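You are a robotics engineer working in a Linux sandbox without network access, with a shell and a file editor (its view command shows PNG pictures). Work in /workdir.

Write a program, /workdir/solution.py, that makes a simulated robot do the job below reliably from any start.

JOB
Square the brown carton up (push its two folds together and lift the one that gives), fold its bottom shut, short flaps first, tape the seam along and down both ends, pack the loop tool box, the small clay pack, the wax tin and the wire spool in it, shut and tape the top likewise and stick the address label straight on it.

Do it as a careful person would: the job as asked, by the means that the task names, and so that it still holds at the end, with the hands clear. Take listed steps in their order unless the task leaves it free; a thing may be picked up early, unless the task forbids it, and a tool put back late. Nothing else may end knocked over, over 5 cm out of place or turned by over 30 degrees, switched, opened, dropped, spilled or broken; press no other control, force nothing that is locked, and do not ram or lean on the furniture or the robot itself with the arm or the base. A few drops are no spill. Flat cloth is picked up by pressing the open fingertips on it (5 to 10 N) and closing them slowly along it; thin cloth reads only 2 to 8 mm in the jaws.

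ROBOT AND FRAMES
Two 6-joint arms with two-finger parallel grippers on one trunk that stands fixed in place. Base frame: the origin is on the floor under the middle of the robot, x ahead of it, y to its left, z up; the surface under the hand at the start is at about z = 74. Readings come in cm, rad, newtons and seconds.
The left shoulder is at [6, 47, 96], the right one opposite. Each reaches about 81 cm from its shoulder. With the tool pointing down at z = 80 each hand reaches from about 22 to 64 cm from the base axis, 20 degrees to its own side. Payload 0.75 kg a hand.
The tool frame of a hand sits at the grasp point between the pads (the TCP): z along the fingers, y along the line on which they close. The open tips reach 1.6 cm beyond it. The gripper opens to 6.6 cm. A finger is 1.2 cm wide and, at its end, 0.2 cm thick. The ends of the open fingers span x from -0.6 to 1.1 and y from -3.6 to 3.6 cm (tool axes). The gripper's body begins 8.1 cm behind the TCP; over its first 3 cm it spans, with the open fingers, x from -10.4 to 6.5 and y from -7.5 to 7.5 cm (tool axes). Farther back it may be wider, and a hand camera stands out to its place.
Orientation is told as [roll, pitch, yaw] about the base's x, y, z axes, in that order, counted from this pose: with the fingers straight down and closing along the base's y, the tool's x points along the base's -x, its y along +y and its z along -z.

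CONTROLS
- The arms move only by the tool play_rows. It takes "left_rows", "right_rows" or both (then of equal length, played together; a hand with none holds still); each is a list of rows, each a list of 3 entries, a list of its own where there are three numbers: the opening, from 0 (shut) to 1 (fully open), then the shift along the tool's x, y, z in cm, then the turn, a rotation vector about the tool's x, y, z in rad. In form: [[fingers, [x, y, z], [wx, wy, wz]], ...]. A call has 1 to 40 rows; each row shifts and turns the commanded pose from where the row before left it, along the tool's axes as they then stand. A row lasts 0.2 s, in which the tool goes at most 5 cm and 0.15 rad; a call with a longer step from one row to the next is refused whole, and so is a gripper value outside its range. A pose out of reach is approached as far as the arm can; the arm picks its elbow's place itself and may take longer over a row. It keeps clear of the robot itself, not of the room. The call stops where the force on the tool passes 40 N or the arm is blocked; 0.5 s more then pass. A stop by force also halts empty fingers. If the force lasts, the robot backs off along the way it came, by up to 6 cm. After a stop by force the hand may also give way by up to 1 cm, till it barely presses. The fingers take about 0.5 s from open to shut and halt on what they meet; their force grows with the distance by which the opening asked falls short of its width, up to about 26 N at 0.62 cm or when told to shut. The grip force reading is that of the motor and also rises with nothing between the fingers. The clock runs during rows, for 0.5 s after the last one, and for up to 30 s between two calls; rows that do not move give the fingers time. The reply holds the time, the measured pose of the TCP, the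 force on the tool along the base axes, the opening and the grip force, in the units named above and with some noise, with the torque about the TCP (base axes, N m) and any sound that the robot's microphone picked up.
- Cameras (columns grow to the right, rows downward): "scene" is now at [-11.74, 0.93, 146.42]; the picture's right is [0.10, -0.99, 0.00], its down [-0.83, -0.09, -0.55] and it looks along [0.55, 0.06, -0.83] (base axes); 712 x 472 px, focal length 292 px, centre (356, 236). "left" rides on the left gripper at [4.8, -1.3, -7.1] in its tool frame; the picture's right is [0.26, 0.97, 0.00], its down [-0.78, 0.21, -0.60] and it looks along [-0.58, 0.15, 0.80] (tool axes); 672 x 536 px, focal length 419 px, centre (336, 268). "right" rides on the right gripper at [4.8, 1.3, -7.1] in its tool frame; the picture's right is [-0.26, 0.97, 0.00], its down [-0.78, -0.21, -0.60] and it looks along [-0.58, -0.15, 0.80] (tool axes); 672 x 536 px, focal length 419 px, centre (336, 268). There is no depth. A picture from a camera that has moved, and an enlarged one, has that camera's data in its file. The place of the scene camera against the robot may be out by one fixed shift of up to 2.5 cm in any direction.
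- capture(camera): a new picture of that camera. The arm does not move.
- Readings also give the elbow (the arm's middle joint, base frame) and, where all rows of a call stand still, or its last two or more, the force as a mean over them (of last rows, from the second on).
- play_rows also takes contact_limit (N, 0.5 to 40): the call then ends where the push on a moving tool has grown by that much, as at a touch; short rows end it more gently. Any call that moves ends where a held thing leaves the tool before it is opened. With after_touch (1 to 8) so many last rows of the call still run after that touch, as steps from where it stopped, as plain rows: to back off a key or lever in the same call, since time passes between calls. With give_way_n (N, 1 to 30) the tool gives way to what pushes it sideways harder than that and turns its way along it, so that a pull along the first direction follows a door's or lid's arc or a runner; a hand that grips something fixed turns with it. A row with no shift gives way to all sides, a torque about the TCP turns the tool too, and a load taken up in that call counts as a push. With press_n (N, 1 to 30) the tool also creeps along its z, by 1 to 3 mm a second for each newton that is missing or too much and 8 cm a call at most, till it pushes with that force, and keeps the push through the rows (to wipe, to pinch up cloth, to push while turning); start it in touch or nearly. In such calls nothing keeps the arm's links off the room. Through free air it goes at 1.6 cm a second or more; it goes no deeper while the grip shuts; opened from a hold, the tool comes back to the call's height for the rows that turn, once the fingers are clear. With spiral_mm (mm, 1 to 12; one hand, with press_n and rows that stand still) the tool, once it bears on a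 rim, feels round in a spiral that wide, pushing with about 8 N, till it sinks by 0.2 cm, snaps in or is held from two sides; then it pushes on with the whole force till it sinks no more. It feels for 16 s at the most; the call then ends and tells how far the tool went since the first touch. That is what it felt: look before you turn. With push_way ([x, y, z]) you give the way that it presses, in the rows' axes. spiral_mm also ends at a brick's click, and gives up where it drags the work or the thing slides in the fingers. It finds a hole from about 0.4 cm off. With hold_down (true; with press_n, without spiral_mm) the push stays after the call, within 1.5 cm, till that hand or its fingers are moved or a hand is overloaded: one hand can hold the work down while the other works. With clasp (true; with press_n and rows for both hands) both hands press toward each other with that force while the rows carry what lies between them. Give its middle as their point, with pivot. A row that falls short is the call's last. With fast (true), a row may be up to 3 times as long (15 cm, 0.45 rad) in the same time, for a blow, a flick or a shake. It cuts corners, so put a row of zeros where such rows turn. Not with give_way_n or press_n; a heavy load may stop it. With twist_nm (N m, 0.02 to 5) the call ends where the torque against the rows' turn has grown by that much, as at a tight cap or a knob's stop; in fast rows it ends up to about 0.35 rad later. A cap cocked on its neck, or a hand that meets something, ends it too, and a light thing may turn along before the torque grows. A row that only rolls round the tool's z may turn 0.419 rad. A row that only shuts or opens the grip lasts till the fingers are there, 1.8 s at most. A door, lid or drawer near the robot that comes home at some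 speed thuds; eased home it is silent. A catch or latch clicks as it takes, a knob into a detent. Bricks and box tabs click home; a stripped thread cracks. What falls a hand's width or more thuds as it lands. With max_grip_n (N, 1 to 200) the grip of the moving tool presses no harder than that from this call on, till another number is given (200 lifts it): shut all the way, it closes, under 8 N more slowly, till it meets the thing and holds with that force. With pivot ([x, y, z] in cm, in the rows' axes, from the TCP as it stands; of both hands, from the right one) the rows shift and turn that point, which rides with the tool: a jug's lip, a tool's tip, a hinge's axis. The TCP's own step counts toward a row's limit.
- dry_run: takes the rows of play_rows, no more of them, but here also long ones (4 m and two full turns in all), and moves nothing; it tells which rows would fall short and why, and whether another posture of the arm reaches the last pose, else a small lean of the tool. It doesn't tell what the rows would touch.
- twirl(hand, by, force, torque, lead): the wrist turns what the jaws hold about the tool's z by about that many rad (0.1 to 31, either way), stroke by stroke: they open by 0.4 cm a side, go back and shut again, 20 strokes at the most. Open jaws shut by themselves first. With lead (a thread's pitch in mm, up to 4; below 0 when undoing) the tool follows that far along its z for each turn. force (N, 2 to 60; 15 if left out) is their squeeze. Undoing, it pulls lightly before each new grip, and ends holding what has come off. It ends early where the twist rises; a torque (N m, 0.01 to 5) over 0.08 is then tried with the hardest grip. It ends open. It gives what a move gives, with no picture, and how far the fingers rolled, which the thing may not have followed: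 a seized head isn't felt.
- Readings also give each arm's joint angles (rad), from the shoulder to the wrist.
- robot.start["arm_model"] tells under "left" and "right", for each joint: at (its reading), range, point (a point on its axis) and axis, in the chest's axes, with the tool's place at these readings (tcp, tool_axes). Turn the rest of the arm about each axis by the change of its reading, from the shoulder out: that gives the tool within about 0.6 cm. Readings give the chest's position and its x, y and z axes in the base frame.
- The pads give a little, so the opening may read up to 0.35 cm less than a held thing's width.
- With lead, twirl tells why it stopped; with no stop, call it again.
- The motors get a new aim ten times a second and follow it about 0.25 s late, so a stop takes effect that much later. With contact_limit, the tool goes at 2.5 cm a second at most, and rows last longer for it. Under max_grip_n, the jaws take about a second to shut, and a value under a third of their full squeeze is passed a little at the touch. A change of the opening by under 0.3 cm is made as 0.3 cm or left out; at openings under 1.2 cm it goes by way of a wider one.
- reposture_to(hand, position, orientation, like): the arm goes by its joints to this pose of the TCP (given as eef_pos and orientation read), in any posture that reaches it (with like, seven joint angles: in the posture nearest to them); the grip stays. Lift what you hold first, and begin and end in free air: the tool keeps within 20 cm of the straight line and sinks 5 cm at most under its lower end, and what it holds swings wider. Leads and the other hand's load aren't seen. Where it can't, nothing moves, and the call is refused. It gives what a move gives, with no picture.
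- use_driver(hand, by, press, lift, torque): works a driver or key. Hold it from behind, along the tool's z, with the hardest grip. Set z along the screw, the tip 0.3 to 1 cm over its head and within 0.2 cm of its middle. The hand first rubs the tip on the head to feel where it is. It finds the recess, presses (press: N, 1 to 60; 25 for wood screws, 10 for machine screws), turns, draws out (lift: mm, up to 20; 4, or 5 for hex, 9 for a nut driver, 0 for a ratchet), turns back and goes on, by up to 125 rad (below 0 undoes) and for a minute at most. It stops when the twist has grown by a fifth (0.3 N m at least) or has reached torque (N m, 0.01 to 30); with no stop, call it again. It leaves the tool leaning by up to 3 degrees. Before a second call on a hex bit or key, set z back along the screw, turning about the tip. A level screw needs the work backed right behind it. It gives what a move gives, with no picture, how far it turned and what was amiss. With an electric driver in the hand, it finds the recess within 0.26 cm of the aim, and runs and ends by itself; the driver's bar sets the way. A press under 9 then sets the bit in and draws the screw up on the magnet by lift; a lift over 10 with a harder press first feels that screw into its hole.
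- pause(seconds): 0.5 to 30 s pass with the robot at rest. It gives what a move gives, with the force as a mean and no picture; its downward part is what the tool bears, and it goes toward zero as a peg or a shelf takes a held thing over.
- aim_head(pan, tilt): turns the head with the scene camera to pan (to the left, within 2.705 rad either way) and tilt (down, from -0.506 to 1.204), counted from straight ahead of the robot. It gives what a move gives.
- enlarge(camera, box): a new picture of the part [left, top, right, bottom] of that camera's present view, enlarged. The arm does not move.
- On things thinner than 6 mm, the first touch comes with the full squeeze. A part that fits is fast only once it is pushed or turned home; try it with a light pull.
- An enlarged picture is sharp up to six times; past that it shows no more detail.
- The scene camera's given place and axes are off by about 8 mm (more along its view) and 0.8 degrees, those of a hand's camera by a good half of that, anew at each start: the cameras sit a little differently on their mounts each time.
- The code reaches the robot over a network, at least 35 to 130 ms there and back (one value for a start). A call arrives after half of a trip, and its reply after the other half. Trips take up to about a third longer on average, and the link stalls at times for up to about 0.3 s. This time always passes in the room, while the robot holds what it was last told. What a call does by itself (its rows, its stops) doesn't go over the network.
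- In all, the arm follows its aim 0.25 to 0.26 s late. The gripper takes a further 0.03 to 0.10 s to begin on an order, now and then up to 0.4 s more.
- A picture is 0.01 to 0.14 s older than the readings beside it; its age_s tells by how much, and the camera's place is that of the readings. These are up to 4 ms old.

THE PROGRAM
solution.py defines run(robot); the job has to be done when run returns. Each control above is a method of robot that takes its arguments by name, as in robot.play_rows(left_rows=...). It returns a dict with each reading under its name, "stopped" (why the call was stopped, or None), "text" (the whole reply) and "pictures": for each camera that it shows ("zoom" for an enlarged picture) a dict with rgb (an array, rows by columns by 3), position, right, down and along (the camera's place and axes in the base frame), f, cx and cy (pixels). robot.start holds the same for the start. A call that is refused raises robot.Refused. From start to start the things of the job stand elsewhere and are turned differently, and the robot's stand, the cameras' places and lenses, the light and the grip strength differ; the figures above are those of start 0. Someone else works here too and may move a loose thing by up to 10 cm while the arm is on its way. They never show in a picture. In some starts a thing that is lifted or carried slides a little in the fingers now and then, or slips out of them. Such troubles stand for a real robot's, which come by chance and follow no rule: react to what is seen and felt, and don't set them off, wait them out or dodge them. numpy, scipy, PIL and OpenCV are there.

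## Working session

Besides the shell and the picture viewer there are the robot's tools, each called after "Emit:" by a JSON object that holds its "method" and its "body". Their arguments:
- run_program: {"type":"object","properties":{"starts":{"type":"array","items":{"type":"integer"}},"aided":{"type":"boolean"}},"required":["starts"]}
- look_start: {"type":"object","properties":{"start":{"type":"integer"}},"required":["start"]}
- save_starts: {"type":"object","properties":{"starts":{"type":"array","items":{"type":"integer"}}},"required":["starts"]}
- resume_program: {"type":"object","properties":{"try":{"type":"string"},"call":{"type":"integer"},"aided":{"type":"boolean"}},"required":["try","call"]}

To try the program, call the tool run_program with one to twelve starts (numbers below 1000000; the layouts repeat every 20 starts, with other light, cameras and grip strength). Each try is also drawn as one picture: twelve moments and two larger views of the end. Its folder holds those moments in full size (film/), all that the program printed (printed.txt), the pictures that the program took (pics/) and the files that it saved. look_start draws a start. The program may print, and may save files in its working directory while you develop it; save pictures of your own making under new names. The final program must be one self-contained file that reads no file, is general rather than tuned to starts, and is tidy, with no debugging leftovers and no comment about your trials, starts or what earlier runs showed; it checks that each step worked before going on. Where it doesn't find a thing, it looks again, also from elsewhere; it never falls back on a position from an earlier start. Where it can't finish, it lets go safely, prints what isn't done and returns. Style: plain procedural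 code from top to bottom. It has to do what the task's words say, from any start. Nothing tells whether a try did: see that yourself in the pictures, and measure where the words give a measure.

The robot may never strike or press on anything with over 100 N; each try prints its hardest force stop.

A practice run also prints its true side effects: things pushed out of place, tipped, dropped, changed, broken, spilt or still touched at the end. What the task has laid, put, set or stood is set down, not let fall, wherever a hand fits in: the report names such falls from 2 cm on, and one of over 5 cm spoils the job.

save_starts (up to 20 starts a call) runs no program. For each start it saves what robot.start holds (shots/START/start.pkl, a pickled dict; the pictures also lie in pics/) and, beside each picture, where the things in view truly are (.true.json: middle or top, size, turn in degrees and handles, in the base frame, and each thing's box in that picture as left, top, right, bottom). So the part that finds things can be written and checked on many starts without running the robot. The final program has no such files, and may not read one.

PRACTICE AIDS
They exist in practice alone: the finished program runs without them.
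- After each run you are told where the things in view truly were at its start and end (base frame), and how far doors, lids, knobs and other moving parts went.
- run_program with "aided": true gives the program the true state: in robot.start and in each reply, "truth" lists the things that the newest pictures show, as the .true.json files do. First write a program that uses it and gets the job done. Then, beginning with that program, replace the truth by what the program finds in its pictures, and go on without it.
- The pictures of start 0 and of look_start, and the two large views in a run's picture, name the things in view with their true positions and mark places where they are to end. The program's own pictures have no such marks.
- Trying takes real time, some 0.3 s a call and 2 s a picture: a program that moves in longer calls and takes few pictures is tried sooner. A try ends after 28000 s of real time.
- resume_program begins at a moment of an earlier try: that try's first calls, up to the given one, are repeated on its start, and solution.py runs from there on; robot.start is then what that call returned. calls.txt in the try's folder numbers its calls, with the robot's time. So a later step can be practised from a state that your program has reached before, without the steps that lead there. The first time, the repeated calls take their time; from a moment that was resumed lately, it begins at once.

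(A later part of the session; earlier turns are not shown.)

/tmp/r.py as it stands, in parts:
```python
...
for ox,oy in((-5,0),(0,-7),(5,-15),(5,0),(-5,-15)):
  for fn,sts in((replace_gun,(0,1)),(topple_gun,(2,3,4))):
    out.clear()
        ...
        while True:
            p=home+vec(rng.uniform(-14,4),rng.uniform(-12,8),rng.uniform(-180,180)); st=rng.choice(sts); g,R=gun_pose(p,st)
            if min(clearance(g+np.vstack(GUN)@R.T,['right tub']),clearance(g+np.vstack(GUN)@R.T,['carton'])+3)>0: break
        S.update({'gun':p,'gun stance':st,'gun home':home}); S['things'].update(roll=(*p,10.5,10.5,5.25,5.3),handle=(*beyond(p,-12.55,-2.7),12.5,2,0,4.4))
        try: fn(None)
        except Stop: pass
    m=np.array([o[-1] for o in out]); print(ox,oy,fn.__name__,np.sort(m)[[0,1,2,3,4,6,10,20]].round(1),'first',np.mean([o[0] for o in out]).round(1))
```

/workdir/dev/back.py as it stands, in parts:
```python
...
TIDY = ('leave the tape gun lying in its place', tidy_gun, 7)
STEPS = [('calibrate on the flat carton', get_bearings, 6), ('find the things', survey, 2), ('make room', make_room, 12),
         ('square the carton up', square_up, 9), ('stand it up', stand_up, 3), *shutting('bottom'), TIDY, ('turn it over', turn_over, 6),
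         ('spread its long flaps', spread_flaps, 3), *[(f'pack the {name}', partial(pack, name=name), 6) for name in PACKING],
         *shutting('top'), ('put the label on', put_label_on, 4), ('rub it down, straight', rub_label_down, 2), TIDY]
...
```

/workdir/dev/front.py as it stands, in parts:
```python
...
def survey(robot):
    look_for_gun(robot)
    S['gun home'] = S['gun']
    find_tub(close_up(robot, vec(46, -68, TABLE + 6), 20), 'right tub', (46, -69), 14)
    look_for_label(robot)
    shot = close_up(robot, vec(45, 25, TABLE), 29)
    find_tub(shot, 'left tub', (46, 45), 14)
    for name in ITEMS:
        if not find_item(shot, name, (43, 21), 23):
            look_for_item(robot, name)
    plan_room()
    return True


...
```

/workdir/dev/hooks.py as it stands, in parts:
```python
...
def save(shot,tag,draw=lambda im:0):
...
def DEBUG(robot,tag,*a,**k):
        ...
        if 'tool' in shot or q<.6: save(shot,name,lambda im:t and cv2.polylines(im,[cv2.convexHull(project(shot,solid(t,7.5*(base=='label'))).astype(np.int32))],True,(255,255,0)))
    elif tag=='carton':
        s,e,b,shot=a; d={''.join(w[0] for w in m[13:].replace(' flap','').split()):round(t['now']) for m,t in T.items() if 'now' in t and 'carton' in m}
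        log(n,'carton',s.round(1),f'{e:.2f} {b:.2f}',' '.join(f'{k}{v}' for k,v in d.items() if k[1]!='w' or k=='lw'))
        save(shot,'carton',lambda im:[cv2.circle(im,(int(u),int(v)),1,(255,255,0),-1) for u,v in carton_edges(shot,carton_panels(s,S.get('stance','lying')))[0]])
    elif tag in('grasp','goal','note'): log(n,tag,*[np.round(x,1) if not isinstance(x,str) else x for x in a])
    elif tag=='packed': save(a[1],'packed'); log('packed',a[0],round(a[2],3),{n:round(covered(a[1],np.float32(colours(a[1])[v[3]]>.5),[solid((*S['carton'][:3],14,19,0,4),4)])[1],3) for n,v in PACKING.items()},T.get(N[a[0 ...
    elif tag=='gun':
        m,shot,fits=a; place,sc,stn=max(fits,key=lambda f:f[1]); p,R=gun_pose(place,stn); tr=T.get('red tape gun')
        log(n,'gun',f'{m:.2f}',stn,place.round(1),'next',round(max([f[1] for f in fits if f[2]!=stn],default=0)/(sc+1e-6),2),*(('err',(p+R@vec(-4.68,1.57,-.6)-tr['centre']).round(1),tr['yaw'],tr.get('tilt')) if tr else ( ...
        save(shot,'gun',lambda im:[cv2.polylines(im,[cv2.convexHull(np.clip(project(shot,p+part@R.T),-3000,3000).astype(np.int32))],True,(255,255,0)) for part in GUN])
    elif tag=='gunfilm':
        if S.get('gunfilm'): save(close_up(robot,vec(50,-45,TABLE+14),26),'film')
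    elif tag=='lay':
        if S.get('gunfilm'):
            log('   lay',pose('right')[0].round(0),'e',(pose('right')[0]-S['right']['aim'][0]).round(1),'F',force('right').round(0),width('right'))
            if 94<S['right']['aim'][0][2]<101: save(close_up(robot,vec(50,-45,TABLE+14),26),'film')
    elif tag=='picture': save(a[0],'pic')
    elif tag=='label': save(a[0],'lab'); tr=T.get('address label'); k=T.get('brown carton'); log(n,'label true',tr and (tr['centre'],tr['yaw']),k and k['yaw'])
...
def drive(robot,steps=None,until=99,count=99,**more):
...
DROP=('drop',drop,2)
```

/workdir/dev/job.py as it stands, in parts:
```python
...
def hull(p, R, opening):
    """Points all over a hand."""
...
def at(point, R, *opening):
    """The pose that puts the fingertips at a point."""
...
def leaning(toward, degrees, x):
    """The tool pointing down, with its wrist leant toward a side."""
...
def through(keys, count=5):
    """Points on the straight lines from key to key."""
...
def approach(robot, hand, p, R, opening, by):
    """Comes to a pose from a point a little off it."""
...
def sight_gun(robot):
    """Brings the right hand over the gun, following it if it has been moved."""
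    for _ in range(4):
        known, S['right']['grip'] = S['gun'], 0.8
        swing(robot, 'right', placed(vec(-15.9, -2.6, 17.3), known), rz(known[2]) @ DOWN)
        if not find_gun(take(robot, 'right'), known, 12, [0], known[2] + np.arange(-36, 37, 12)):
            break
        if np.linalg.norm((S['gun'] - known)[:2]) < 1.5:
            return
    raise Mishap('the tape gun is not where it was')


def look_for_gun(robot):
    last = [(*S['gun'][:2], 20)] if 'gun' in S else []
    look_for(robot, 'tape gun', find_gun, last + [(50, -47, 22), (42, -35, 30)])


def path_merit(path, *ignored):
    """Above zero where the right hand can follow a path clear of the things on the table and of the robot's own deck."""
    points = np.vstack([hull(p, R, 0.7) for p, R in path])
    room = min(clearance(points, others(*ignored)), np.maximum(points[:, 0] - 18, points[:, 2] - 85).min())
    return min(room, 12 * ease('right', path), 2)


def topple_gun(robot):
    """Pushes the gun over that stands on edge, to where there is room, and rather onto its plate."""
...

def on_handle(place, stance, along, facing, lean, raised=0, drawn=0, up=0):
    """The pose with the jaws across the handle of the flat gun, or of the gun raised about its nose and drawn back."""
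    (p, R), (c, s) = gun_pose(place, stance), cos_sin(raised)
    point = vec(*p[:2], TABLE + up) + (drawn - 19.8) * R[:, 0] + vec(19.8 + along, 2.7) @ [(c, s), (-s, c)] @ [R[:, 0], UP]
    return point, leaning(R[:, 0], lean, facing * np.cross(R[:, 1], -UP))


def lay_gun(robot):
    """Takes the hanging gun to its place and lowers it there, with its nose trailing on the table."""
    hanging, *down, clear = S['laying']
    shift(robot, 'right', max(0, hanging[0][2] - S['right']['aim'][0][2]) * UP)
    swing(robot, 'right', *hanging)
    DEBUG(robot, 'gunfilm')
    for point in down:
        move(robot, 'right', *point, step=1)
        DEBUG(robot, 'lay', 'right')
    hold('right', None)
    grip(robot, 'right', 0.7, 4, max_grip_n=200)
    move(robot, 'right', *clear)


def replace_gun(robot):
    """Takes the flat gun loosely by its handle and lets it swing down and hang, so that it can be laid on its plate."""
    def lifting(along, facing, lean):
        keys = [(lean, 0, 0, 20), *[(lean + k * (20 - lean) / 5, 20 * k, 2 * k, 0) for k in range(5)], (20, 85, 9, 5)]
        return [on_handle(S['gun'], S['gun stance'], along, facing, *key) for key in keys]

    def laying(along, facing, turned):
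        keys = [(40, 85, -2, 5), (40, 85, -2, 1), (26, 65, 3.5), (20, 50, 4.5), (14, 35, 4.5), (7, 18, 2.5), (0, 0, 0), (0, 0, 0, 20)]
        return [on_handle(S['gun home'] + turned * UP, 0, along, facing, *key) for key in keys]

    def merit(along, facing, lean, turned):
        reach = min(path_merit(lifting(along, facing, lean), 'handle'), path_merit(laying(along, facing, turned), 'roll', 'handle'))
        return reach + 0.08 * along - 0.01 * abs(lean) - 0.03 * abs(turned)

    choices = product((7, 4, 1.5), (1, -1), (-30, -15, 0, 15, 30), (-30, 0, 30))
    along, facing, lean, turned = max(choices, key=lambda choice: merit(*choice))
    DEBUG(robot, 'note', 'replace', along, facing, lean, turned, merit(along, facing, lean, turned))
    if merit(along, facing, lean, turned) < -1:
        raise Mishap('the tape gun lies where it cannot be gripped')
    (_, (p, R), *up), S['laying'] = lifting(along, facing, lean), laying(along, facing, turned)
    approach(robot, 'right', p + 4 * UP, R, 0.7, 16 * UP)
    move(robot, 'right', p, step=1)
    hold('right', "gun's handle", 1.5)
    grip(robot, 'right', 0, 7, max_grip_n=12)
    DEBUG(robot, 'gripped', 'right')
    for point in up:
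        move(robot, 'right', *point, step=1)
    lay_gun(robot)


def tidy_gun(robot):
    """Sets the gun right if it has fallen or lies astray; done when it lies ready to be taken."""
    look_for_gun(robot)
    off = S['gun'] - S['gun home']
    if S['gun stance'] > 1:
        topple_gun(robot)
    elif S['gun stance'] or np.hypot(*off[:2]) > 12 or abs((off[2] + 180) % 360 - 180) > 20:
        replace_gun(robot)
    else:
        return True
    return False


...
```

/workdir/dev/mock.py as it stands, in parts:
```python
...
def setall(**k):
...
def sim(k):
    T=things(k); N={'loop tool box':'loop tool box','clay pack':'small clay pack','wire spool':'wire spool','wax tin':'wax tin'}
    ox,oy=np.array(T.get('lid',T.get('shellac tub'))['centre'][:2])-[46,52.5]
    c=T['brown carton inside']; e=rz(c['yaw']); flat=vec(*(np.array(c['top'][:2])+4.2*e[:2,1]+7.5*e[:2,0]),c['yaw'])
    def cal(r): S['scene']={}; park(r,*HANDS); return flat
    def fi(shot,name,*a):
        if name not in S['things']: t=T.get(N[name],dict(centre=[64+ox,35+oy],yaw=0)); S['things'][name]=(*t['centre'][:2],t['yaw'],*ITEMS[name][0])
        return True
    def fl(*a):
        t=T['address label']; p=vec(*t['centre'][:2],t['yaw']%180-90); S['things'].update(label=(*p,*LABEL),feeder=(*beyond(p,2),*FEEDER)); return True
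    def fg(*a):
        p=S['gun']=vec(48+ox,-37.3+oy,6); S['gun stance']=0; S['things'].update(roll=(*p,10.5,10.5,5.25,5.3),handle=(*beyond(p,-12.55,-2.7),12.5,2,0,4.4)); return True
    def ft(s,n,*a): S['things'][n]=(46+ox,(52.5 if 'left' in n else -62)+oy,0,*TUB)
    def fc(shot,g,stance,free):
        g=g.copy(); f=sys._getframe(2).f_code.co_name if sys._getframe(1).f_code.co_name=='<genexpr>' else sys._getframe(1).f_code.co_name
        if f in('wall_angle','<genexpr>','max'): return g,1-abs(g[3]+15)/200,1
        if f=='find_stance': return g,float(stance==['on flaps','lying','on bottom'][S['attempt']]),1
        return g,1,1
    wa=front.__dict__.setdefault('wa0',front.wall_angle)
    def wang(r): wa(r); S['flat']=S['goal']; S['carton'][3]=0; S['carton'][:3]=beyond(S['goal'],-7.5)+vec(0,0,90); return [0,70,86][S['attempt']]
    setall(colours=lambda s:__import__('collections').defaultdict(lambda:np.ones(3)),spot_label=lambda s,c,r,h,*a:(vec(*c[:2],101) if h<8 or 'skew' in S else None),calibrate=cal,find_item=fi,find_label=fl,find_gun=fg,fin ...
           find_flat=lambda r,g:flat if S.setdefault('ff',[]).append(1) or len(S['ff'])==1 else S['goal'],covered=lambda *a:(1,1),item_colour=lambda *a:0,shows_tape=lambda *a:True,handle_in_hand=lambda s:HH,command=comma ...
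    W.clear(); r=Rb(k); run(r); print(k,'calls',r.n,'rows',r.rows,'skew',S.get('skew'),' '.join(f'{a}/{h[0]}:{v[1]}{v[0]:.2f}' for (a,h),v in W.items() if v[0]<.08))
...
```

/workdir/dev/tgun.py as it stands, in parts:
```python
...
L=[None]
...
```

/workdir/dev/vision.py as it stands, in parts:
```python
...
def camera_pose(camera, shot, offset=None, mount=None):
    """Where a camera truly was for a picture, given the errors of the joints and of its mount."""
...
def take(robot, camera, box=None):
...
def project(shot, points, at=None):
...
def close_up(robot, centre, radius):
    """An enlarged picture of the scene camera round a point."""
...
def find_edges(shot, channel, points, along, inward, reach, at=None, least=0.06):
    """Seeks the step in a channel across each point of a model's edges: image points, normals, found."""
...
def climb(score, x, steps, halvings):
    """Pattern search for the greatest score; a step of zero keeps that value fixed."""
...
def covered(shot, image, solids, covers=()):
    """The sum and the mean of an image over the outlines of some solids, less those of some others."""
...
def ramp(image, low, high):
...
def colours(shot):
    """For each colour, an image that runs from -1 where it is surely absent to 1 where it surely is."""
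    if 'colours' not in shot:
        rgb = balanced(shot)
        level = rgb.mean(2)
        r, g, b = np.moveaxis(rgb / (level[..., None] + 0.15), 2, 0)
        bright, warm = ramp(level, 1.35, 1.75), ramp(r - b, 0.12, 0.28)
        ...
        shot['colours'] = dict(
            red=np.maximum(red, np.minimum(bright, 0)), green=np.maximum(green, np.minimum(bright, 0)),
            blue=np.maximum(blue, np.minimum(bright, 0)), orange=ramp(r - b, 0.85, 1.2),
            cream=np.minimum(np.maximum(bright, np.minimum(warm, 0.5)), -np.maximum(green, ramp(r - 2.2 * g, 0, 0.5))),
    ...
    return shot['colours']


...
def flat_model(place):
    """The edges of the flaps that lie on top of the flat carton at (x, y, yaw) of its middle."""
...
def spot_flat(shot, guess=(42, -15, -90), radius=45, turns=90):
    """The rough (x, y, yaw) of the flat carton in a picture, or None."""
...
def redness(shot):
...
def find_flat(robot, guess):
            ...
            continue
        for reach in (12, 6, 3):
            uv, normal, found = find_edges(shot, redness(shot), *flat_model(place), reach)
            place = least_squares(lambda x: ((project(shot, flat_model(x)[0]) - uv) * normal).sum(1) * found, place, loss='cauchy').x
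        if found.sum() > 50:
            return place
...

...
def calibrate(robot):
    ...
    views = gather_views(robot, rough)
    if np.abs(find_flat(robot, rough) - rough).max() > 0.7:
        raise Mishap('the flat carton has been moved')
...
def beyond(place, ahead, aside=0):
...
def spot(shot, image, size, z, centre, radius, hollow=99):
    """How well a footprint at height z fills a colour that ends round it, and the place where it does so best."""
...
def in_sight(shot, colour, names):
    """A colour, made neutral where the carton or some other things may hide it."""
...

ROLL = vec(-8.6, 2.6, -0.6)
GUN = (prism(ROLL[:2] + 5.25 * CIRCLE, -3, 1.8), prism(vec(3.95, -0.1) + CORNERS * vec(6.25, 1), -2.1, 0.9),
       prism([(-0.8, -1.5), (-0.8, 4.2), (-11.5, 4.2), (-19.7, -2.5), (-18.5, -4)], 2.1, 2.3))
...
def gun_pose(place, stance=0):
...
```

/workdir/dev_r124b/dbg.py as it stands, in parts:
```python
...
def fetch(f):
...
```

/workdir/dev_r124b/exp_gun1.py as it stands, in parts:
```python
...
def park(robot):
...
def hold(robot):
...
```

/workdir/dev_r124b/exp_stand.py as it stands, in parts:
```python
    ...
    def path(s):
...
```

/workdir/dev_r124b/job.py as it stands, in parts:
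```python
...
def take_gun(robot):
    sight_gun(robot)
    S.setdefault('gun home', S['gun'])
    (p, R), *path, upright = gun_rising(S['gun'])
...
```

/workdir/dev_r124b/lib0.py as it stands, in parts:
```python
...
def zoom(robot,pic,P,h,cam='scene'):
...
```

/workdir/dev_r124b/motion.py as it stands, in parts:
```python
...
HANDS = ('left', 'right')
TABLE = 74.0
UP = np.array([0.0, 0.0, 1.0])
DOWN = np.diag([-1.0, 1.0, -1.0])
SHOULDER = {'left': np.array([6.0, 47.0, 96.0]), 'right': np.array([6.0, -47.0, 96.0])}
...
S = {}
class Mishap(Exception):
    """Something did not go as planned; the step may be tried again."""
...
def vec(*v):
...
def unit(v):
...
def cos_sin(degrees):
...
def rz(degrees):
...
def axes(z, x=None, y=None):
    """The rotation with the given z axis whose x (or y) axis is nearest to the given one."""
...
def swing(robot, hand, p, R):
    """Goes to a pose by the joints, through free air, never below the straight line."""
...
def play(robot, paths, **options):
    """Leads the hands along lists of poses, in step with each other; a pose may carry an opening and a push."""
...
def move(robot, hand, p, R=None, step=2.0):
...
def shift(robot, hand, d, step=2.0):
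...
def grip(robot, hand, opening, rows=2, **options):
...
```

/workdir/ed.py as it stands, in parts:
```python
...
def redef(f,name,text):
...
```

View /workdir/v/a.png

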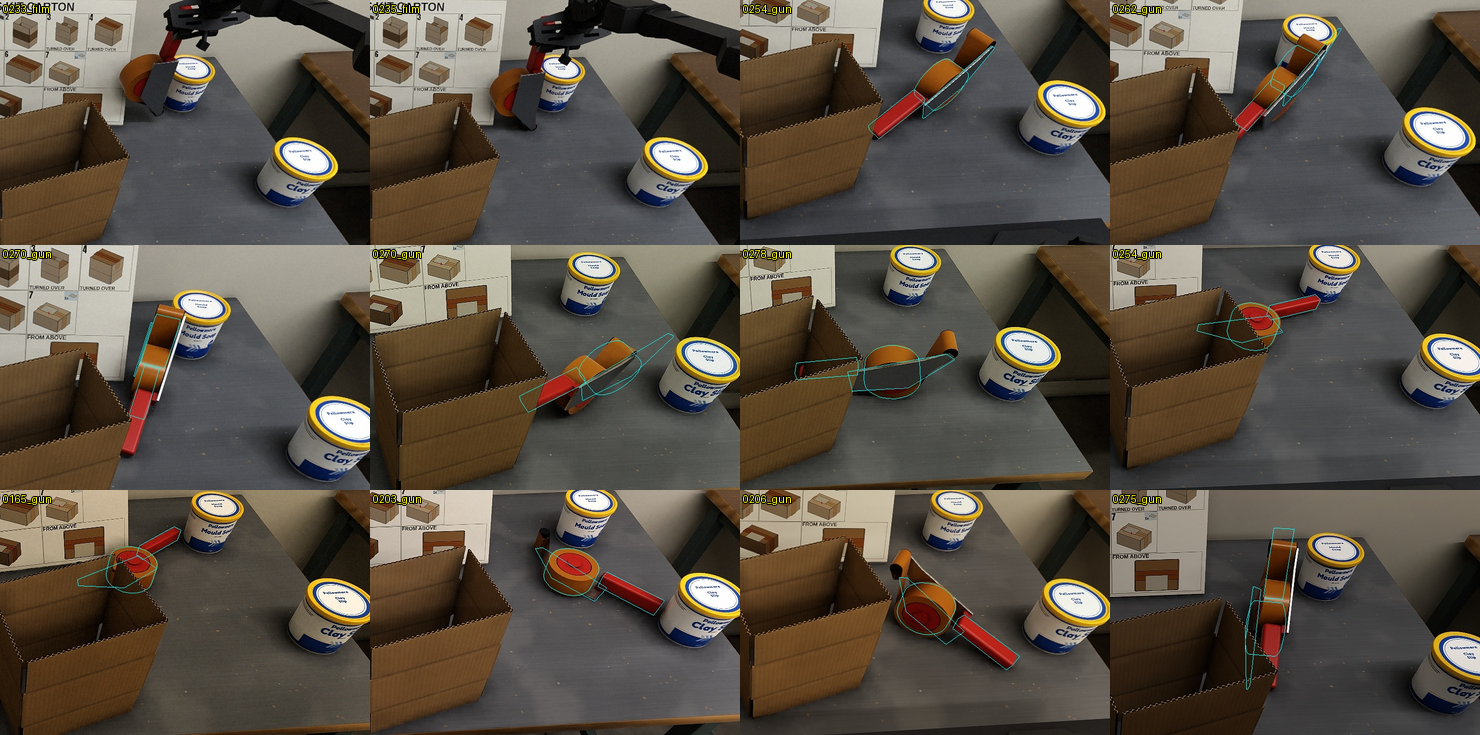

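```bash
cd /workdir; cat > /tmp/v.py <<'EOF'
import sys,glob; sys.path.insert(0,'/workdir/dev')
from dbg import *
ims=[]
for r in (7,12,9,5):
  for f in sorted(glob.glob(f'/workdir/runs/125_start{r}/s/*film.png'))[:2]:
    shot=fetch(f); S.clear(); S.update(shot['S']); o=colours(shot)['orange']; o[:,:150]=-1
    def pz(x): R=rz(x[3])@ry(x[4])@DOWN; return x[:3],R
    def sc(x):
        p,R=pz(x); so=[p+g@R.T for g in GUN]; return covered(shot,o,so[:2],so[2:])[0]
    h=S['things']['roll']; hy=-43 
    best=max((climb(sc,vec(x,hy,z,5,a),vec(2,0,2,0,6),4) for x in (56,62,66) for z in (92,97) for a in (60,80)),key=lambda t:t[1])[0]
    p,R=pz(best); print(r,f[-13:],best.round(1),'handle end',(p+R@vec(10.2,0,-.6)).round(1))
    im=shot['rgb'][:,:,::-1].copy()
    for g in GUN: cv2.polylines(im,[cv2.convexHull(project(shot,p+g@R.T).astype(np.int32))],True,(255,255,0))
    ims.append(im[:300,180:500])
cv2.imwrite('/workdir/v/a.png',np.vstack([np.hstack(ims[:4]),np.hstack(ims[4:])]))
EOF
python3 /tmp/v.py; grep -h " lay " runs/125_start5/log.txt | head -6; grep -v "^ *\[.*TEXT" runs/125_start2/log.txt | head -12 | cut -c1-200;  ls runs/125_start2/pics | head -30 | tr '\n' ' '
```

```text
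7 0233_film.png [ 62.2 -43.   97.8   5.   83. ] handle end [ 61.6 -43.1 107.9]
7 0235_film.png [ 62.  -43.   95.    5.   92.2] handle end [ 63.  -42.9 105.2]
12 0239_film.png [ 65.6 -43.   98.4   5.   92.6] handle end [ 66.7 -42.9 108.5]
9 0207_film.png [ 62.  -43.   96.6   5.   84.1] handle end [ 61.6 -43.  106.8]
9 0209_film.png [ 61.9 -43.   94.8   5.   86.6] handle end [ 61.9 -43.  105. ]
5 0248_film.png [ 64.4 -43.   97.    5.   29.6] handle end [ 55.8 -43.7 102.6]
5 0250_film.png [ 61.2 -43.   94.1   5.   72.9] handle end [ 58.8 -43.2 104. ]
   lay [ 62. -43.  96.] e [-0.1  0.2 -0.1] F [1. 1. 2.] 2.35
   lay [ 49. -45.  94.] e [-0.1 -0.2 -0.3] F [ 6.  1. -2.] 2.28
   lay [ 43. -46.  92.] e [-0.1 -0.3 -0.3] F [ 6.  0. -3.] 2.28
   lay [ 39. -46.  88.] e [-0.1 -0.2 -0.1] F [ 5. -0. -2.] 2.31
   lay [ 37. -46.  83.] e [-0.1 -0.3 -0. ] F [-0.  0.  1.] 2.28
   lay [ 38. -46.  77.] e [ 0.2 -0.2  0.3] F [-8. -2. 11.] 2.18
[67] MISHAP the flat carton has been moved
[67] at l tip [ 24.6  54.9 108.3] e [-0.2 -0.1 -0.1] er [-0.  0. -0.] F [0. 0. 1.] w 6.6 q [-0.4 -0.5  1.9  0.   1.7 -0.4]
[67] at r tip [ 24.7 -55.1 108.5] e [-0.  -0.1  0. ] er [-0.  0. -0.] F [ 1. -0. -3.] w 6.6 q [-0.4 -0.5  1.9 -0.   1.7 -0.4]
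where calibrate:295 < get_bearings:21
[145] MISHAP the flat carton has been moved
[145] at l tip [ 24.6  54.9 108.4] e [-0.2 -0.1 -0.1] er [-0.  0.  0.] F [ 1. -0.  0.] w 6.6 q [-0.4 -0.5  1.9  0.   1.7 -0.4]
[145] at r tip [ 24.8 -55.1 108.4] e [ 0.1 -0.1 -0. ] er [-0.  0.  0.] F [ 0.  0. -3.] w 6.6 q [-0.4 -0.5  1.9 -0.   1.7 -0.4]
where calibrate:295 < get_bearings:21
[222] MISHAP the flat carton has been moved
[222] at l tip [ 24.6  54.8 108.5] e [-0.2 -0.2  0.1] er [-0.  0. -0.] F [1. 1. 0.] w 6.6 q [-0.4 -0.5  1.9  0.   1.7 -0.4]
[222] at r tip [ 25.  -55.  108.3] e [ 0.3 -0.  -0.1] er [ 0.  0. -0.] F [-0.  1. -4.] w 6.6 q [-0.4 -0.5  1.9 -0.   1.7 -0.4]
where calibrate:295 < get_bearings:21
000_left.json 000_left.png 000_right.json 000_right.png 000_scene.json 000_scene.png 007_scene.json 007_scene.png 008_zoom.json 008_zoom.png 009_zoom.json 009_zoom.png 013_left.json 013_left.png 017_left.json 017_left.png 021_left.json 021_left.png 025_left.json 025_left.png 029_left.json 029_left.png 033_left.json 033_left.png 037_left.json 037_left.png 040_left.json 040_left.png 044_left.json 044_left.png Traceback (most recent call last):
  File "/tmp/v.py", line 16, in <module>
    cv2.imwrite('/workdir/v/a.png',np.vstack([np.hstack(ims[:4]),np.hstack(ims[4:])]))
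                                   ~~~~~~~~~^^^^^^^^^^^^^^^^^^^^^^^^^^^^^^^^^^^^^^^^^
    return _nx.concatenate(arrs, 0, dtype=dtype, casting=casting)
           ~~~~~~~~~~~~~~~^^^^^^^^^^^^^^^^^^^^^^^^^^^^^^^^^^^^^^^
ValueError: all the input array dimensions except for the concatenation axis must match exactly, but along dimension 1, the array at index 0 has size 1280 and the array at index 1 has size 960
```

View /workdir/v/a.png

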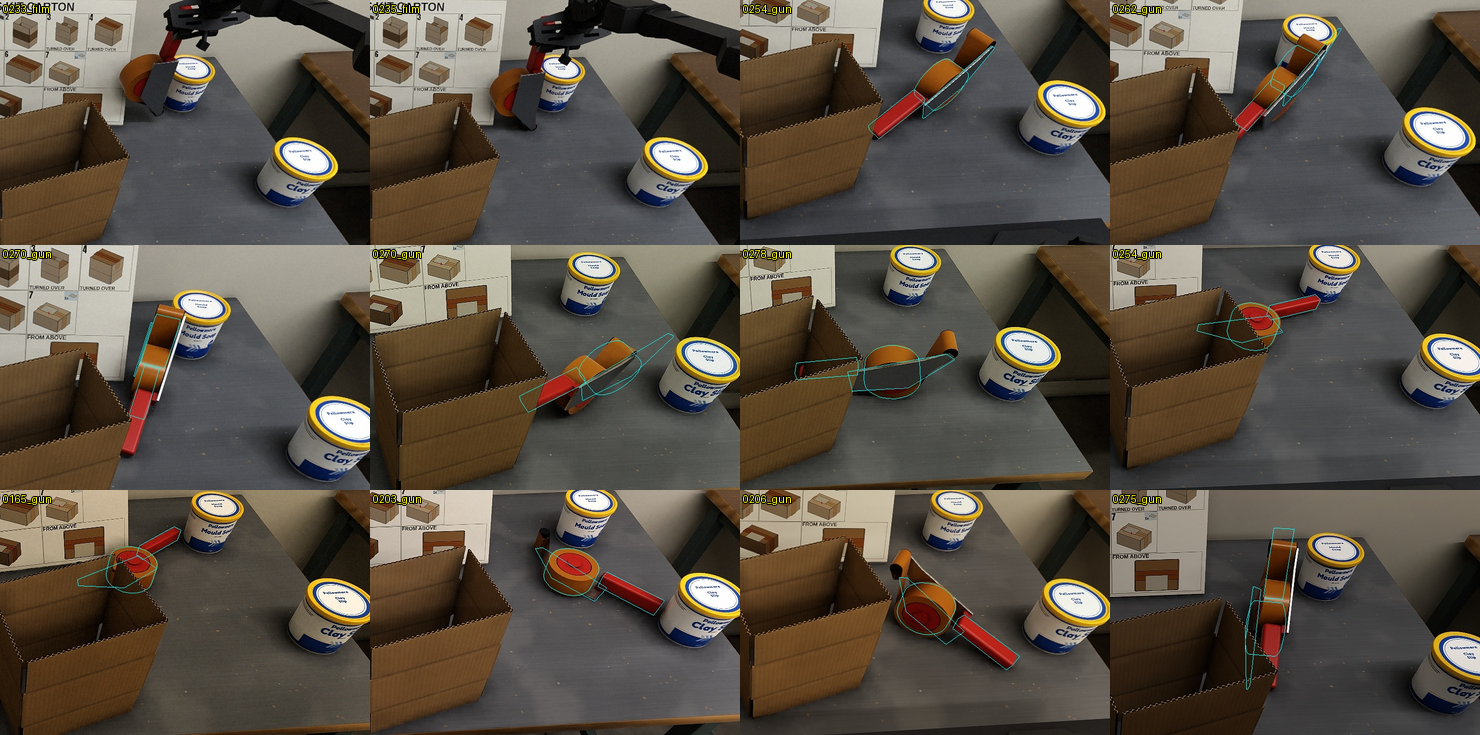

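```bash
cd /workdir; cat > /tmp/c.py <<'EOF'
import sys,glob,json; sys.path.insert(0,'/workdir/dev')
from dbg import *
import vision
def load(f):
    j=json.load(open(f[:-4]+'.json')); c=j.get('camera',j) if isinstance(j.get('camera',j),dict) else j
    s={k:np.array(v) if isinstance(v,list) else v for k,v in c.items()}; s['rgb']=cv2.imread(f)[:,:,::-1].copy(); S['scene']=dict(mount=np.zeros(6)); s['pose']=camera_pose('scene',s); return s
fs=sorted(glob.glob('/workdir/runs/125_start2/pics/*zoom.png')); print([f[-12:-9] for f in fs]); print(open(fs[0][:-4]+'.json').read()[:400])
ims=[]
ov=load('/workdir/runs/125_start2/pics/007_scene.png'); rough=spot_flat(ov); print(rough)
for f in fs[:3]:
    shot=load(f); place=spot_flat(shot,rough,40,46); print(f[-12:],place)
    for reach in (12,6,3):
        uv,normal,found=find_edges(shot,redness(shot),*flat_model(place),reach)
        place=least_squares(lambda x:((project(shot,flat_model(x)[0])-uv)*normal).sum(1)*found,place,loss='cauchy').x; print('  ',place,found.sum())
    im=shot['rgb'][:,:,::-1].copy()
    for (u,v),k in zip(project(shot,flat_model(place)[0]),found): cv2.circle(im,(int(u),int(v)),2,(255,255,0) if k else (0,0,255),-1)
    ims.append(cv2.resize(im,(640,424)))
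cv2.imwrite('/workdir/v/a.png',np.hstack([ims[0],ims[2]]))
EOF
python3 /tmp/c.py
```

```text
['008', '009', '085', '086', '105', '106', '174', '175', '193', '194', '257', '258', '276', '277', '340', '341', '359', '360', '422', '423', '441', '442', '502', '503']
{"position": [-10.54, -0.49, 147.74], "right": [-0.0488, -0.9988, 0.0], "down": [-0.749, 0.0366, -0.6616], "along": [0.6608, -0.0323, -0.7499], "f": 984.9, "cx": 187.4, "cy": 214.0, "age_s": 0.04}
[  50.5  -20.  -112. ]
008_zoom.png [  50.  -20. -112.]
   [  49.67  -19.86 -113.72] 105
   [  49.68  -19.86 -113.75] 105
   [  49.68  -19.84 -113.76] 68
009_zoom.png [  50.  -20. -112.]
   [  49.67  -19.86 -113.73] 106
   [  49.68  -19.84 -113.74] 104
   [  49.67  -19.83 -113.73] 65
085_zoom.png [  50.  -20. -112.]
   [  49.68  -19.86 -113.72] 105
   [  49.69  -19.85 -113.75] 105
   [  49.69  -19.83 -113.75] 67
```

View /workdir/v/a.png

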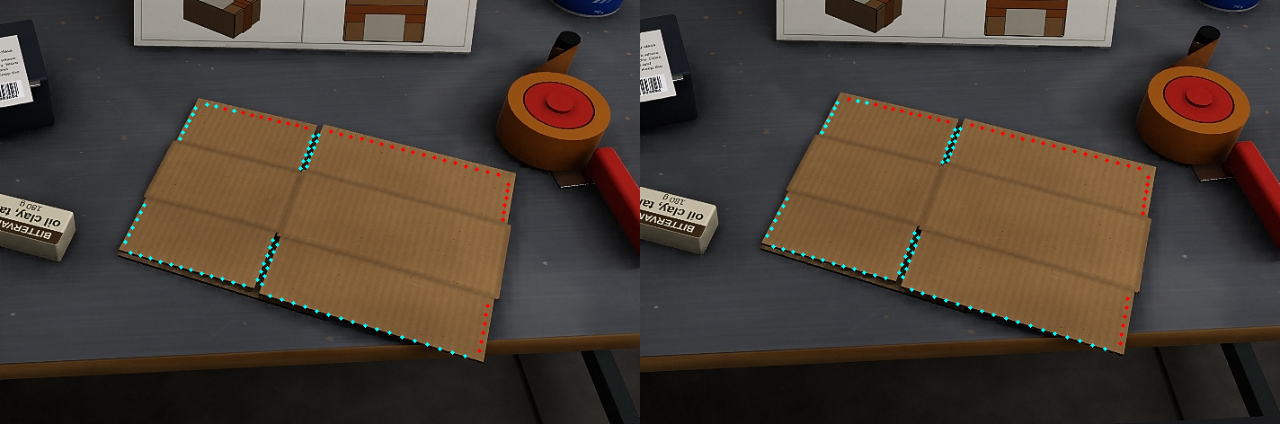

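```bash
cd /workdir; cat > /tmp/e.py <<'EOF'
import sys; sys.path.insert(0,'/workdir'); from ed import *
sub('vision',"""        for reach in (12, 6, 3):
            uv, normal, found = find_edges(shot, redness(shot), *flat_model(place), reach)
            place = least_squares(lambda x: ((project(shot, flat_model(x)[0]) - uv) * normal).sum(1) * found, place, loss='cauchy').x
""","""        for reach in (14, 8):
            uv, normal, found = find_edges(shot, redness(shot), *flat_model(place), reach)
            place = least_squares(lambda x: ((project(shot, flat_model(x)[0]) - uv) * normal).sum(1) * found, place,
                                  loss='cauchy', f_scale=reach / 2).x
""")
sub('vision',"rough).max() > 0.7:","rough).max() > 1.2:")
sub('vision',"orange=ramp(r - b, 0.85, 1.2),","orange=np.maximum(ramp(r - b, 0.85, 1.2), -np.clip((level - 0.3) / 0.25, 0.1, 1)),")
sub('vision',"""ROLL = vec(-8.6, 2.6, -0.6)
""","""ROLL, ROLL_SIZE = vec(-8.6, 2.6, -0.6), (10.5, 10.5, 5.25, 5.3)
""")
redef('vision','find_gun','''
def spot_roll(shot, centre, radius):
    return spot(shot, in_sight(shot, 'orange', ()), ROLL_SIZE, TABLE + 4, centre, radius)[1] * vec(1, 1, 0)


def find_gun(shots, centre, radius, stances=range(len(GUN_STANCES)), yaws=range(-180, 180, 12)):
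    """Fits the gun's orange roll and red handle to some pictures, as far as its plate does not hide them."""
    def shown(place, stance, parts=slice(2)):
        p, R = gun_pose(place, stance)
        solids = [p + part @ R.T for part in GUN]
        return np.array([covered(shot, orange, solids[parts], solids[2:] if (shot['pose'][0] - p) @ R[:, 2] > 2.3 else ())
                         for shot, orange in zip(shots, oranges)])

    def fit(stance):
        def score(place):
            return shown(place, stance)[:, 0] @ pixels * (0.97 if stance else 1)

        guesses = sorted(roll + list(product((-4, 0, 4), (-4, 0, 4), yaws)), key=score)[-3:]
        return [(*climb(score, guess, vec(2, 2, 6), 4), stance) for guess in guesses]

    roll, oranges = spot_roll(shots[0], centre, radius), [in_sight(shot, 'orange', ()) for shot in shots]
    pixels = [np.sum((roll + TABLE * UP - shot['pose'][0]) ** 2) / shot['f'] ** 2 for shot in shots]
    fits = [found for stance in stances for found in fit(stance)]
    place, _, stance = max(fits, key=lambda found: found[1])
    match = min(shown(place, stance, slice(k, k + 1))[:, 1].max() for k in (0, 1))
    if match > 0.25:
        S['gun'], S['gun stance'] = place, stance
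        S['things'].update(roll=(*place, *ROLL_SIZE[:3], 10.5 if stance > 1 else 5.3), handle=(*beyond(place, -12.55, -2.7), 12.5, 2, 0, 4.4))
    DEBUG(None, 'gun', match, shots, fits)
    return match > 0.25
''')
sub('job',"find_gun(take(robot, 'right'), known,","find_gun([take(robot, 'right')], known,")
redef('job','look_for_gun','''
def look_for_gun(robot):
    """Seeks the gun from the head and, since one view may deceive, from the right hand high above it."""
    park(robot, *HANDS)
    head, S['right']['grip'] = close_up(robot, vec(50, -46, TABLE + 3), 31), 1
    for x, y, _ in (spot_roll(head, (50, -46), 22), (58, -28, 0), (42, -40, 0), (45, -62, 0)):
        swing(robot, 'right', vec(np.clip(x - 8, 26, 45), y, 112), DOWN)
        above = take(robot, 'right')
        park(robot, 'right')
        if find_gun([above, head], (x, y), 15):
            return
    raise Mishap('the tape gun was not found')
''')
redef('job','topple_gun','''
def draw_gun_near(robot):
    """Presses on the gun's roll and drags it toward its place, and its handle away from what that lies against."""
    def pressing(lean, facing, share=0, height=0, push=0):
        return *at(top + share * way + height * UP, leaning(near, lean, facing * near)), 0.3, -push * UP

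    top = vec(*S['gun'][:2], TABLE + S['things']['roll'][6])
    near = unit((SHOULDER['right'] - top) * vec(1, 1, 0))
    way = (S['gun home'] - S['gun']) * vec(1, 1, 0) + 6 * rz(S['gun'][2])[:, 0]
    style = max(product((0, 20, 40), (1, -1)), key=lambda style: path_merit([pressing(*style, k)[:2] for k in (0, 1)], 'roll', 'handle'))
    DEBUG(robot, 'note', 'draw', *style, way)
    approach(robot, 'right', *pressing(*style, 0, 2)[:3], 16 * UP)
    keys = [(0, 2, 0), (0, -0.3, 0), (0, -0.3, 8), (0.5, -0.3, 8), (1, -0.3, 8), (1, 0, 0), (1, 16, 0)]
    play(robot, {'right': [pressing(*style, *key) for key in through(keys, 6)]})
''')
redef('job','on_handle','''
def lifting_gun(along, facing, lean):
    """The way down to a point of the gun's handle, and from there up till the gun hangs by it."""
    p, R = gun_pose(S['gun'], S['gun stance'])
    x = np.cross(R[:, 2 if S['gun stance'] > 1 else 1], -UP)
    point, gripping = p + R @ vec(along, 0, -0.5), leaning(x, lean, facing * x)
    point[2] = max(point[2], TABLE + 2.3)
    out = (point - SHOULDER['right'])[:2]
    top = vec(*(SHOULDER['right'][:2] + unit(out) * np.clip(np.linalg.norm(out), 28, 46)), TABLE + 25 + along)
    return [(point + 18 * UP, gripping), (point, gripping), (point + 8 * UP, gripping), (top, axes(-UP, x=facing * x))]


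def laying_gun(along, facing, turned):
    """The way on which the hanging gun is lowered onto its plate, nose trailing, and from there clear of it.

    If it was taken on edge, one finger lies under it, and it has to be let go before it lies."""
    def lowered(angle, drawn, up, back=0):
        c, s = cos_sin(angle)
        point = vec(*p[:2], TABLE + up) + (drawn - 19.8) * x + vec(19.8 + along + back, 2.7) @ [(c, s), (-s, c)] @ [x, UP]
        return point, leaning(x, 90 - angle, -facing * y) if on_edge else leaning(x, angle / 2, facing * x)

    (p, R), on_edge = gun_pose(S['gun home'] + turned * UP), S['gun stance'] > 1
    x, y, _ = R.T
    keys = [(80, 5, 5), (80, 5, 1), (65, 6, 0), (50, 6, 0)]
    keys += [(40, 5, 0), (40, 5, 0, 12 - along)] if on_edge else [(35, 5, 0), (18, 2.5, 0), (0, 0, 0), (0, 0, 14)]
    return [lowered(*key) for key in keys]
''')
redef('job','lay_gun','''
def lay_gun(robot):
    hanging, *down, clear = S['laying']
    shift(robot, 'right', max(0, hanging[0][2] - S['right']['aim'][0][2]) * UP)
    swing(robot, 'right', *hanging)
    DEBUG(robot, 'gunfilm')
    for point in down:
        move(robot, 'right', *point, step=1)
        DEBUG(robot, 'lay', 'right')
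    hold('right', None)
    grip(robot, 'right', 0.8, 4)
    move(robot, 'right', *clear, step=1)
    shift(robot, 'right', 8 * UP)
''')
redef('job','replace_gun','''
def replace_gun(robot):
    """Lifts the gun by its handle, so that it swings down and hangs, and lays it in its place; or first drags it within reach."""
    def merit(along, facing, lean, turned):
        lifting, laying = lifting_gun(along, facing, lean), laying_gun(along, facing, turned)
        return min(path_merit(lifting, 'handle'), path_merit(laying, 'roll', 'handle')) - 0.01 * abs(lean) - 0.015 * abs(turned) + 0.06 * along

    choices = product((6, 2.5), (1, -1), (-30, -15, 0, 15, 30), (-70, -35, 0, 35, 70))
    along, facing, lean, turned = max(choices, key=lambda choice: merit(*choice))
    DEBUG(robot, 'note', 'replace', along, facing, lean, turned, merit(along, facing, lean, turned))
    if merit(along, facing, lean, turned) < -0.7:
        return draw_gun_near(robot)
    (_, (p, R), *up), S['laying'] = lifting_gun(along, facing, lean), laying_gun(along, facing, turned)
    approach(robot, 'right', p + 4 * UP, R, 0.8, 14 * UP)
    move(robot, 'right', p, step=1)
    hold('right', "gun's handle", 1.5)
    grip(robot, 'right', 0, 4)
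    DEBUG(robot, 'gripped', 'right')
    for point in up:
        move(robot, 'right', *point, step=1)
    lay_gun(robot)
''')
sub('job',"points = np.vstack([hull(p, R, 0.7) for p, R in path])","points = np.vstack([hull(p, R, 0.8) for p, R in path])")
redef('job','tidy_gun','''
def tidy_gun(robot):
    """Sets the gun right if it has fallen or lies astray; done when it lies ready to be taken."""
    look_for_gun(robot)
    off = S['gun'] - S.setdefault('gun home', S['gun'])
    ready = S['gun stance'] == 0 and np.hypot(*off[:2]) < 12 and abs((off[2] + 180) % 360 - 180) < 20
    if not ready:
        replace_gun(robot)
    return ready
''')
sub('front',"    S['gun home'] = S['gun']\n","    S['gun home'] = S['gun']\n")
sub('job',"S.setdefault('gun home', S['gun'])","S['gun home']")
sub('hooks',"m,shot,fits=a;","m,shots,fits=a;")
sub('hooks',"        save(shot,'gun',lambda","        for shot in shots: save(shot,'gun'+'SH'['tool' in shot],lambda")
sub('mock',"setall(colours=","setall(spot_roll=lambda *a:vec(48,-40,0),colours=")
EOF
python3 /tmp/e.py; python3 dev/mock.py "[0]" 2>&1 | tail -3; sed -i 's/for fn,sts in((replace_gun,(0,1)),(topple_gun,(2,3,4))):/for fn,sts in((replace_gun,(0,1)),(replace_gun,(2,3,4))):/; s/rng.uniform(-14,4)/rng.uniform(-14,10)/; s/handle=(\*beyond/handle=(*beyond/; s/roll=(\*p,10.5,10.5,5.25,5.3)/roll=(*p,10.5,10.5,5.25,5.3+5.2*(st>1))/; s/np.mean(\[o\[0\] for o in out\]).round(1)/np.unique([o[3] for o in out],return_counts=True)/' /tmp/r.py; time python3 /tmp/r.py
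```

```text
The carton is packed, taped and labelled.
0 calls 482 rows 4591 skew 0 overbend/r:reach0.03
-5 0 replace_gun [-0.8 -0.6 -0.3 -0.1  0.1  0.5  1.6  2.2] first (array([-35,   0,  35]), array([ 3, 36,  1]))
-5 0 replace_gun [-4.2 -2.  -1.9 -1.3 -0.8 -0.4 -0.1  1.4] first (array([-35,   0,  35]), array([22,  5, 13]))
0 -7 replace_gun [0.1 0.4 0.4 0.4 0.4 1.2 1.7 2.2] first (array([-35,   0]), array([ 6, 34]))
0 -7 replace_gun [-2.4 -2.  -1.2 -0.9 -0.2  0.3  0.8  1.7] first (array([-35,  35]), array([25, 15]))
5 -15 replace_gun [-3.8 -2.7 -1.2 -0.7 -0.2 -0.1  1.6  2.4] first (array([0]), array([40]))
5 -15 replace_gun [-2.7 -2.7 -2.7 -2.7 -2.2 -0.2  1.4  1.7] first (array([-35,   0,  35]), array([24,  9,  7]))
5 0 replace_gun [-1.7 -0.5 -0.   0.1  0.1  1.2  1.6  2. ] first (array([-35,   0]), array([ 8, 32]))
5 0 replace_gun [-3.2 -3.2 -3.2 -3.2 -2.4 -2.2 -1.1  0.7] first (array([-35,  35]), array([26, 14]))
-5 -15 replace_gun [-1.3  0.   0.7  1.6  1.7  1.8  2.2  2.4] first (array([0]), array([40]))
-5 -15 replace_gun [-2.  -0.9  0.3  0.6  0.6  0.7  1.8  2.2] first (array([-35,   0]), array([ 8, 32]))
real	1m11.103s
user	1m10.609s
sys	0m0.059s
```

```bash
cd /workdir; cat > /tmp/g2.py <<'EOF'
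import sys,glob; sys.path.insert(0,'/workdir/dev')
from tgun import *
E=[]
for f in sorted(glob.glob('/workdir/runs/12[45]_*/s/*_gun.png')+glob.glob('/workdir/runs/11[23]_*/s/*_gun.png')):
    shot=fetch(f); S.clear(); S.update(shot['S']); old=S['things'].get('roll')
    if 'tool' not in shot or shot['tool'][0][2]>95 or abs(old[2]-5)>10 or '124_start46' in f or '124_start50' in f: continue
    ok=find_gun([shot],old,12,[0],old[2]+np.arange(-36,37,12)); E.append((*(S['gun']-old[:3]),L[0][0]) if ok else (9,9,9,L[0][0]))
E=np.array(E); print(len(E),np.percentile(E,[0,5,50,95,100],axis=0))
EOF
python3 /tmp/g2.py; cat > solution.py <<'EOF'
import sys; sys.path.insert(0,'/workdir/dev')
from hooks import *
def run(robot): drive(robot,STEPS[:5]+[DROP,TIDY]*4,gunfilm=True)
EOF
```

```text
102 [[-0.88  0.    0.    0.74]
 [-0.62  0.    0.    0.76]
 [-0.12  0.    0.    0.87]
 [ 0.    0.5   1.88  0.96]
 [ 0.    0.5   2.25  0.98]]
```

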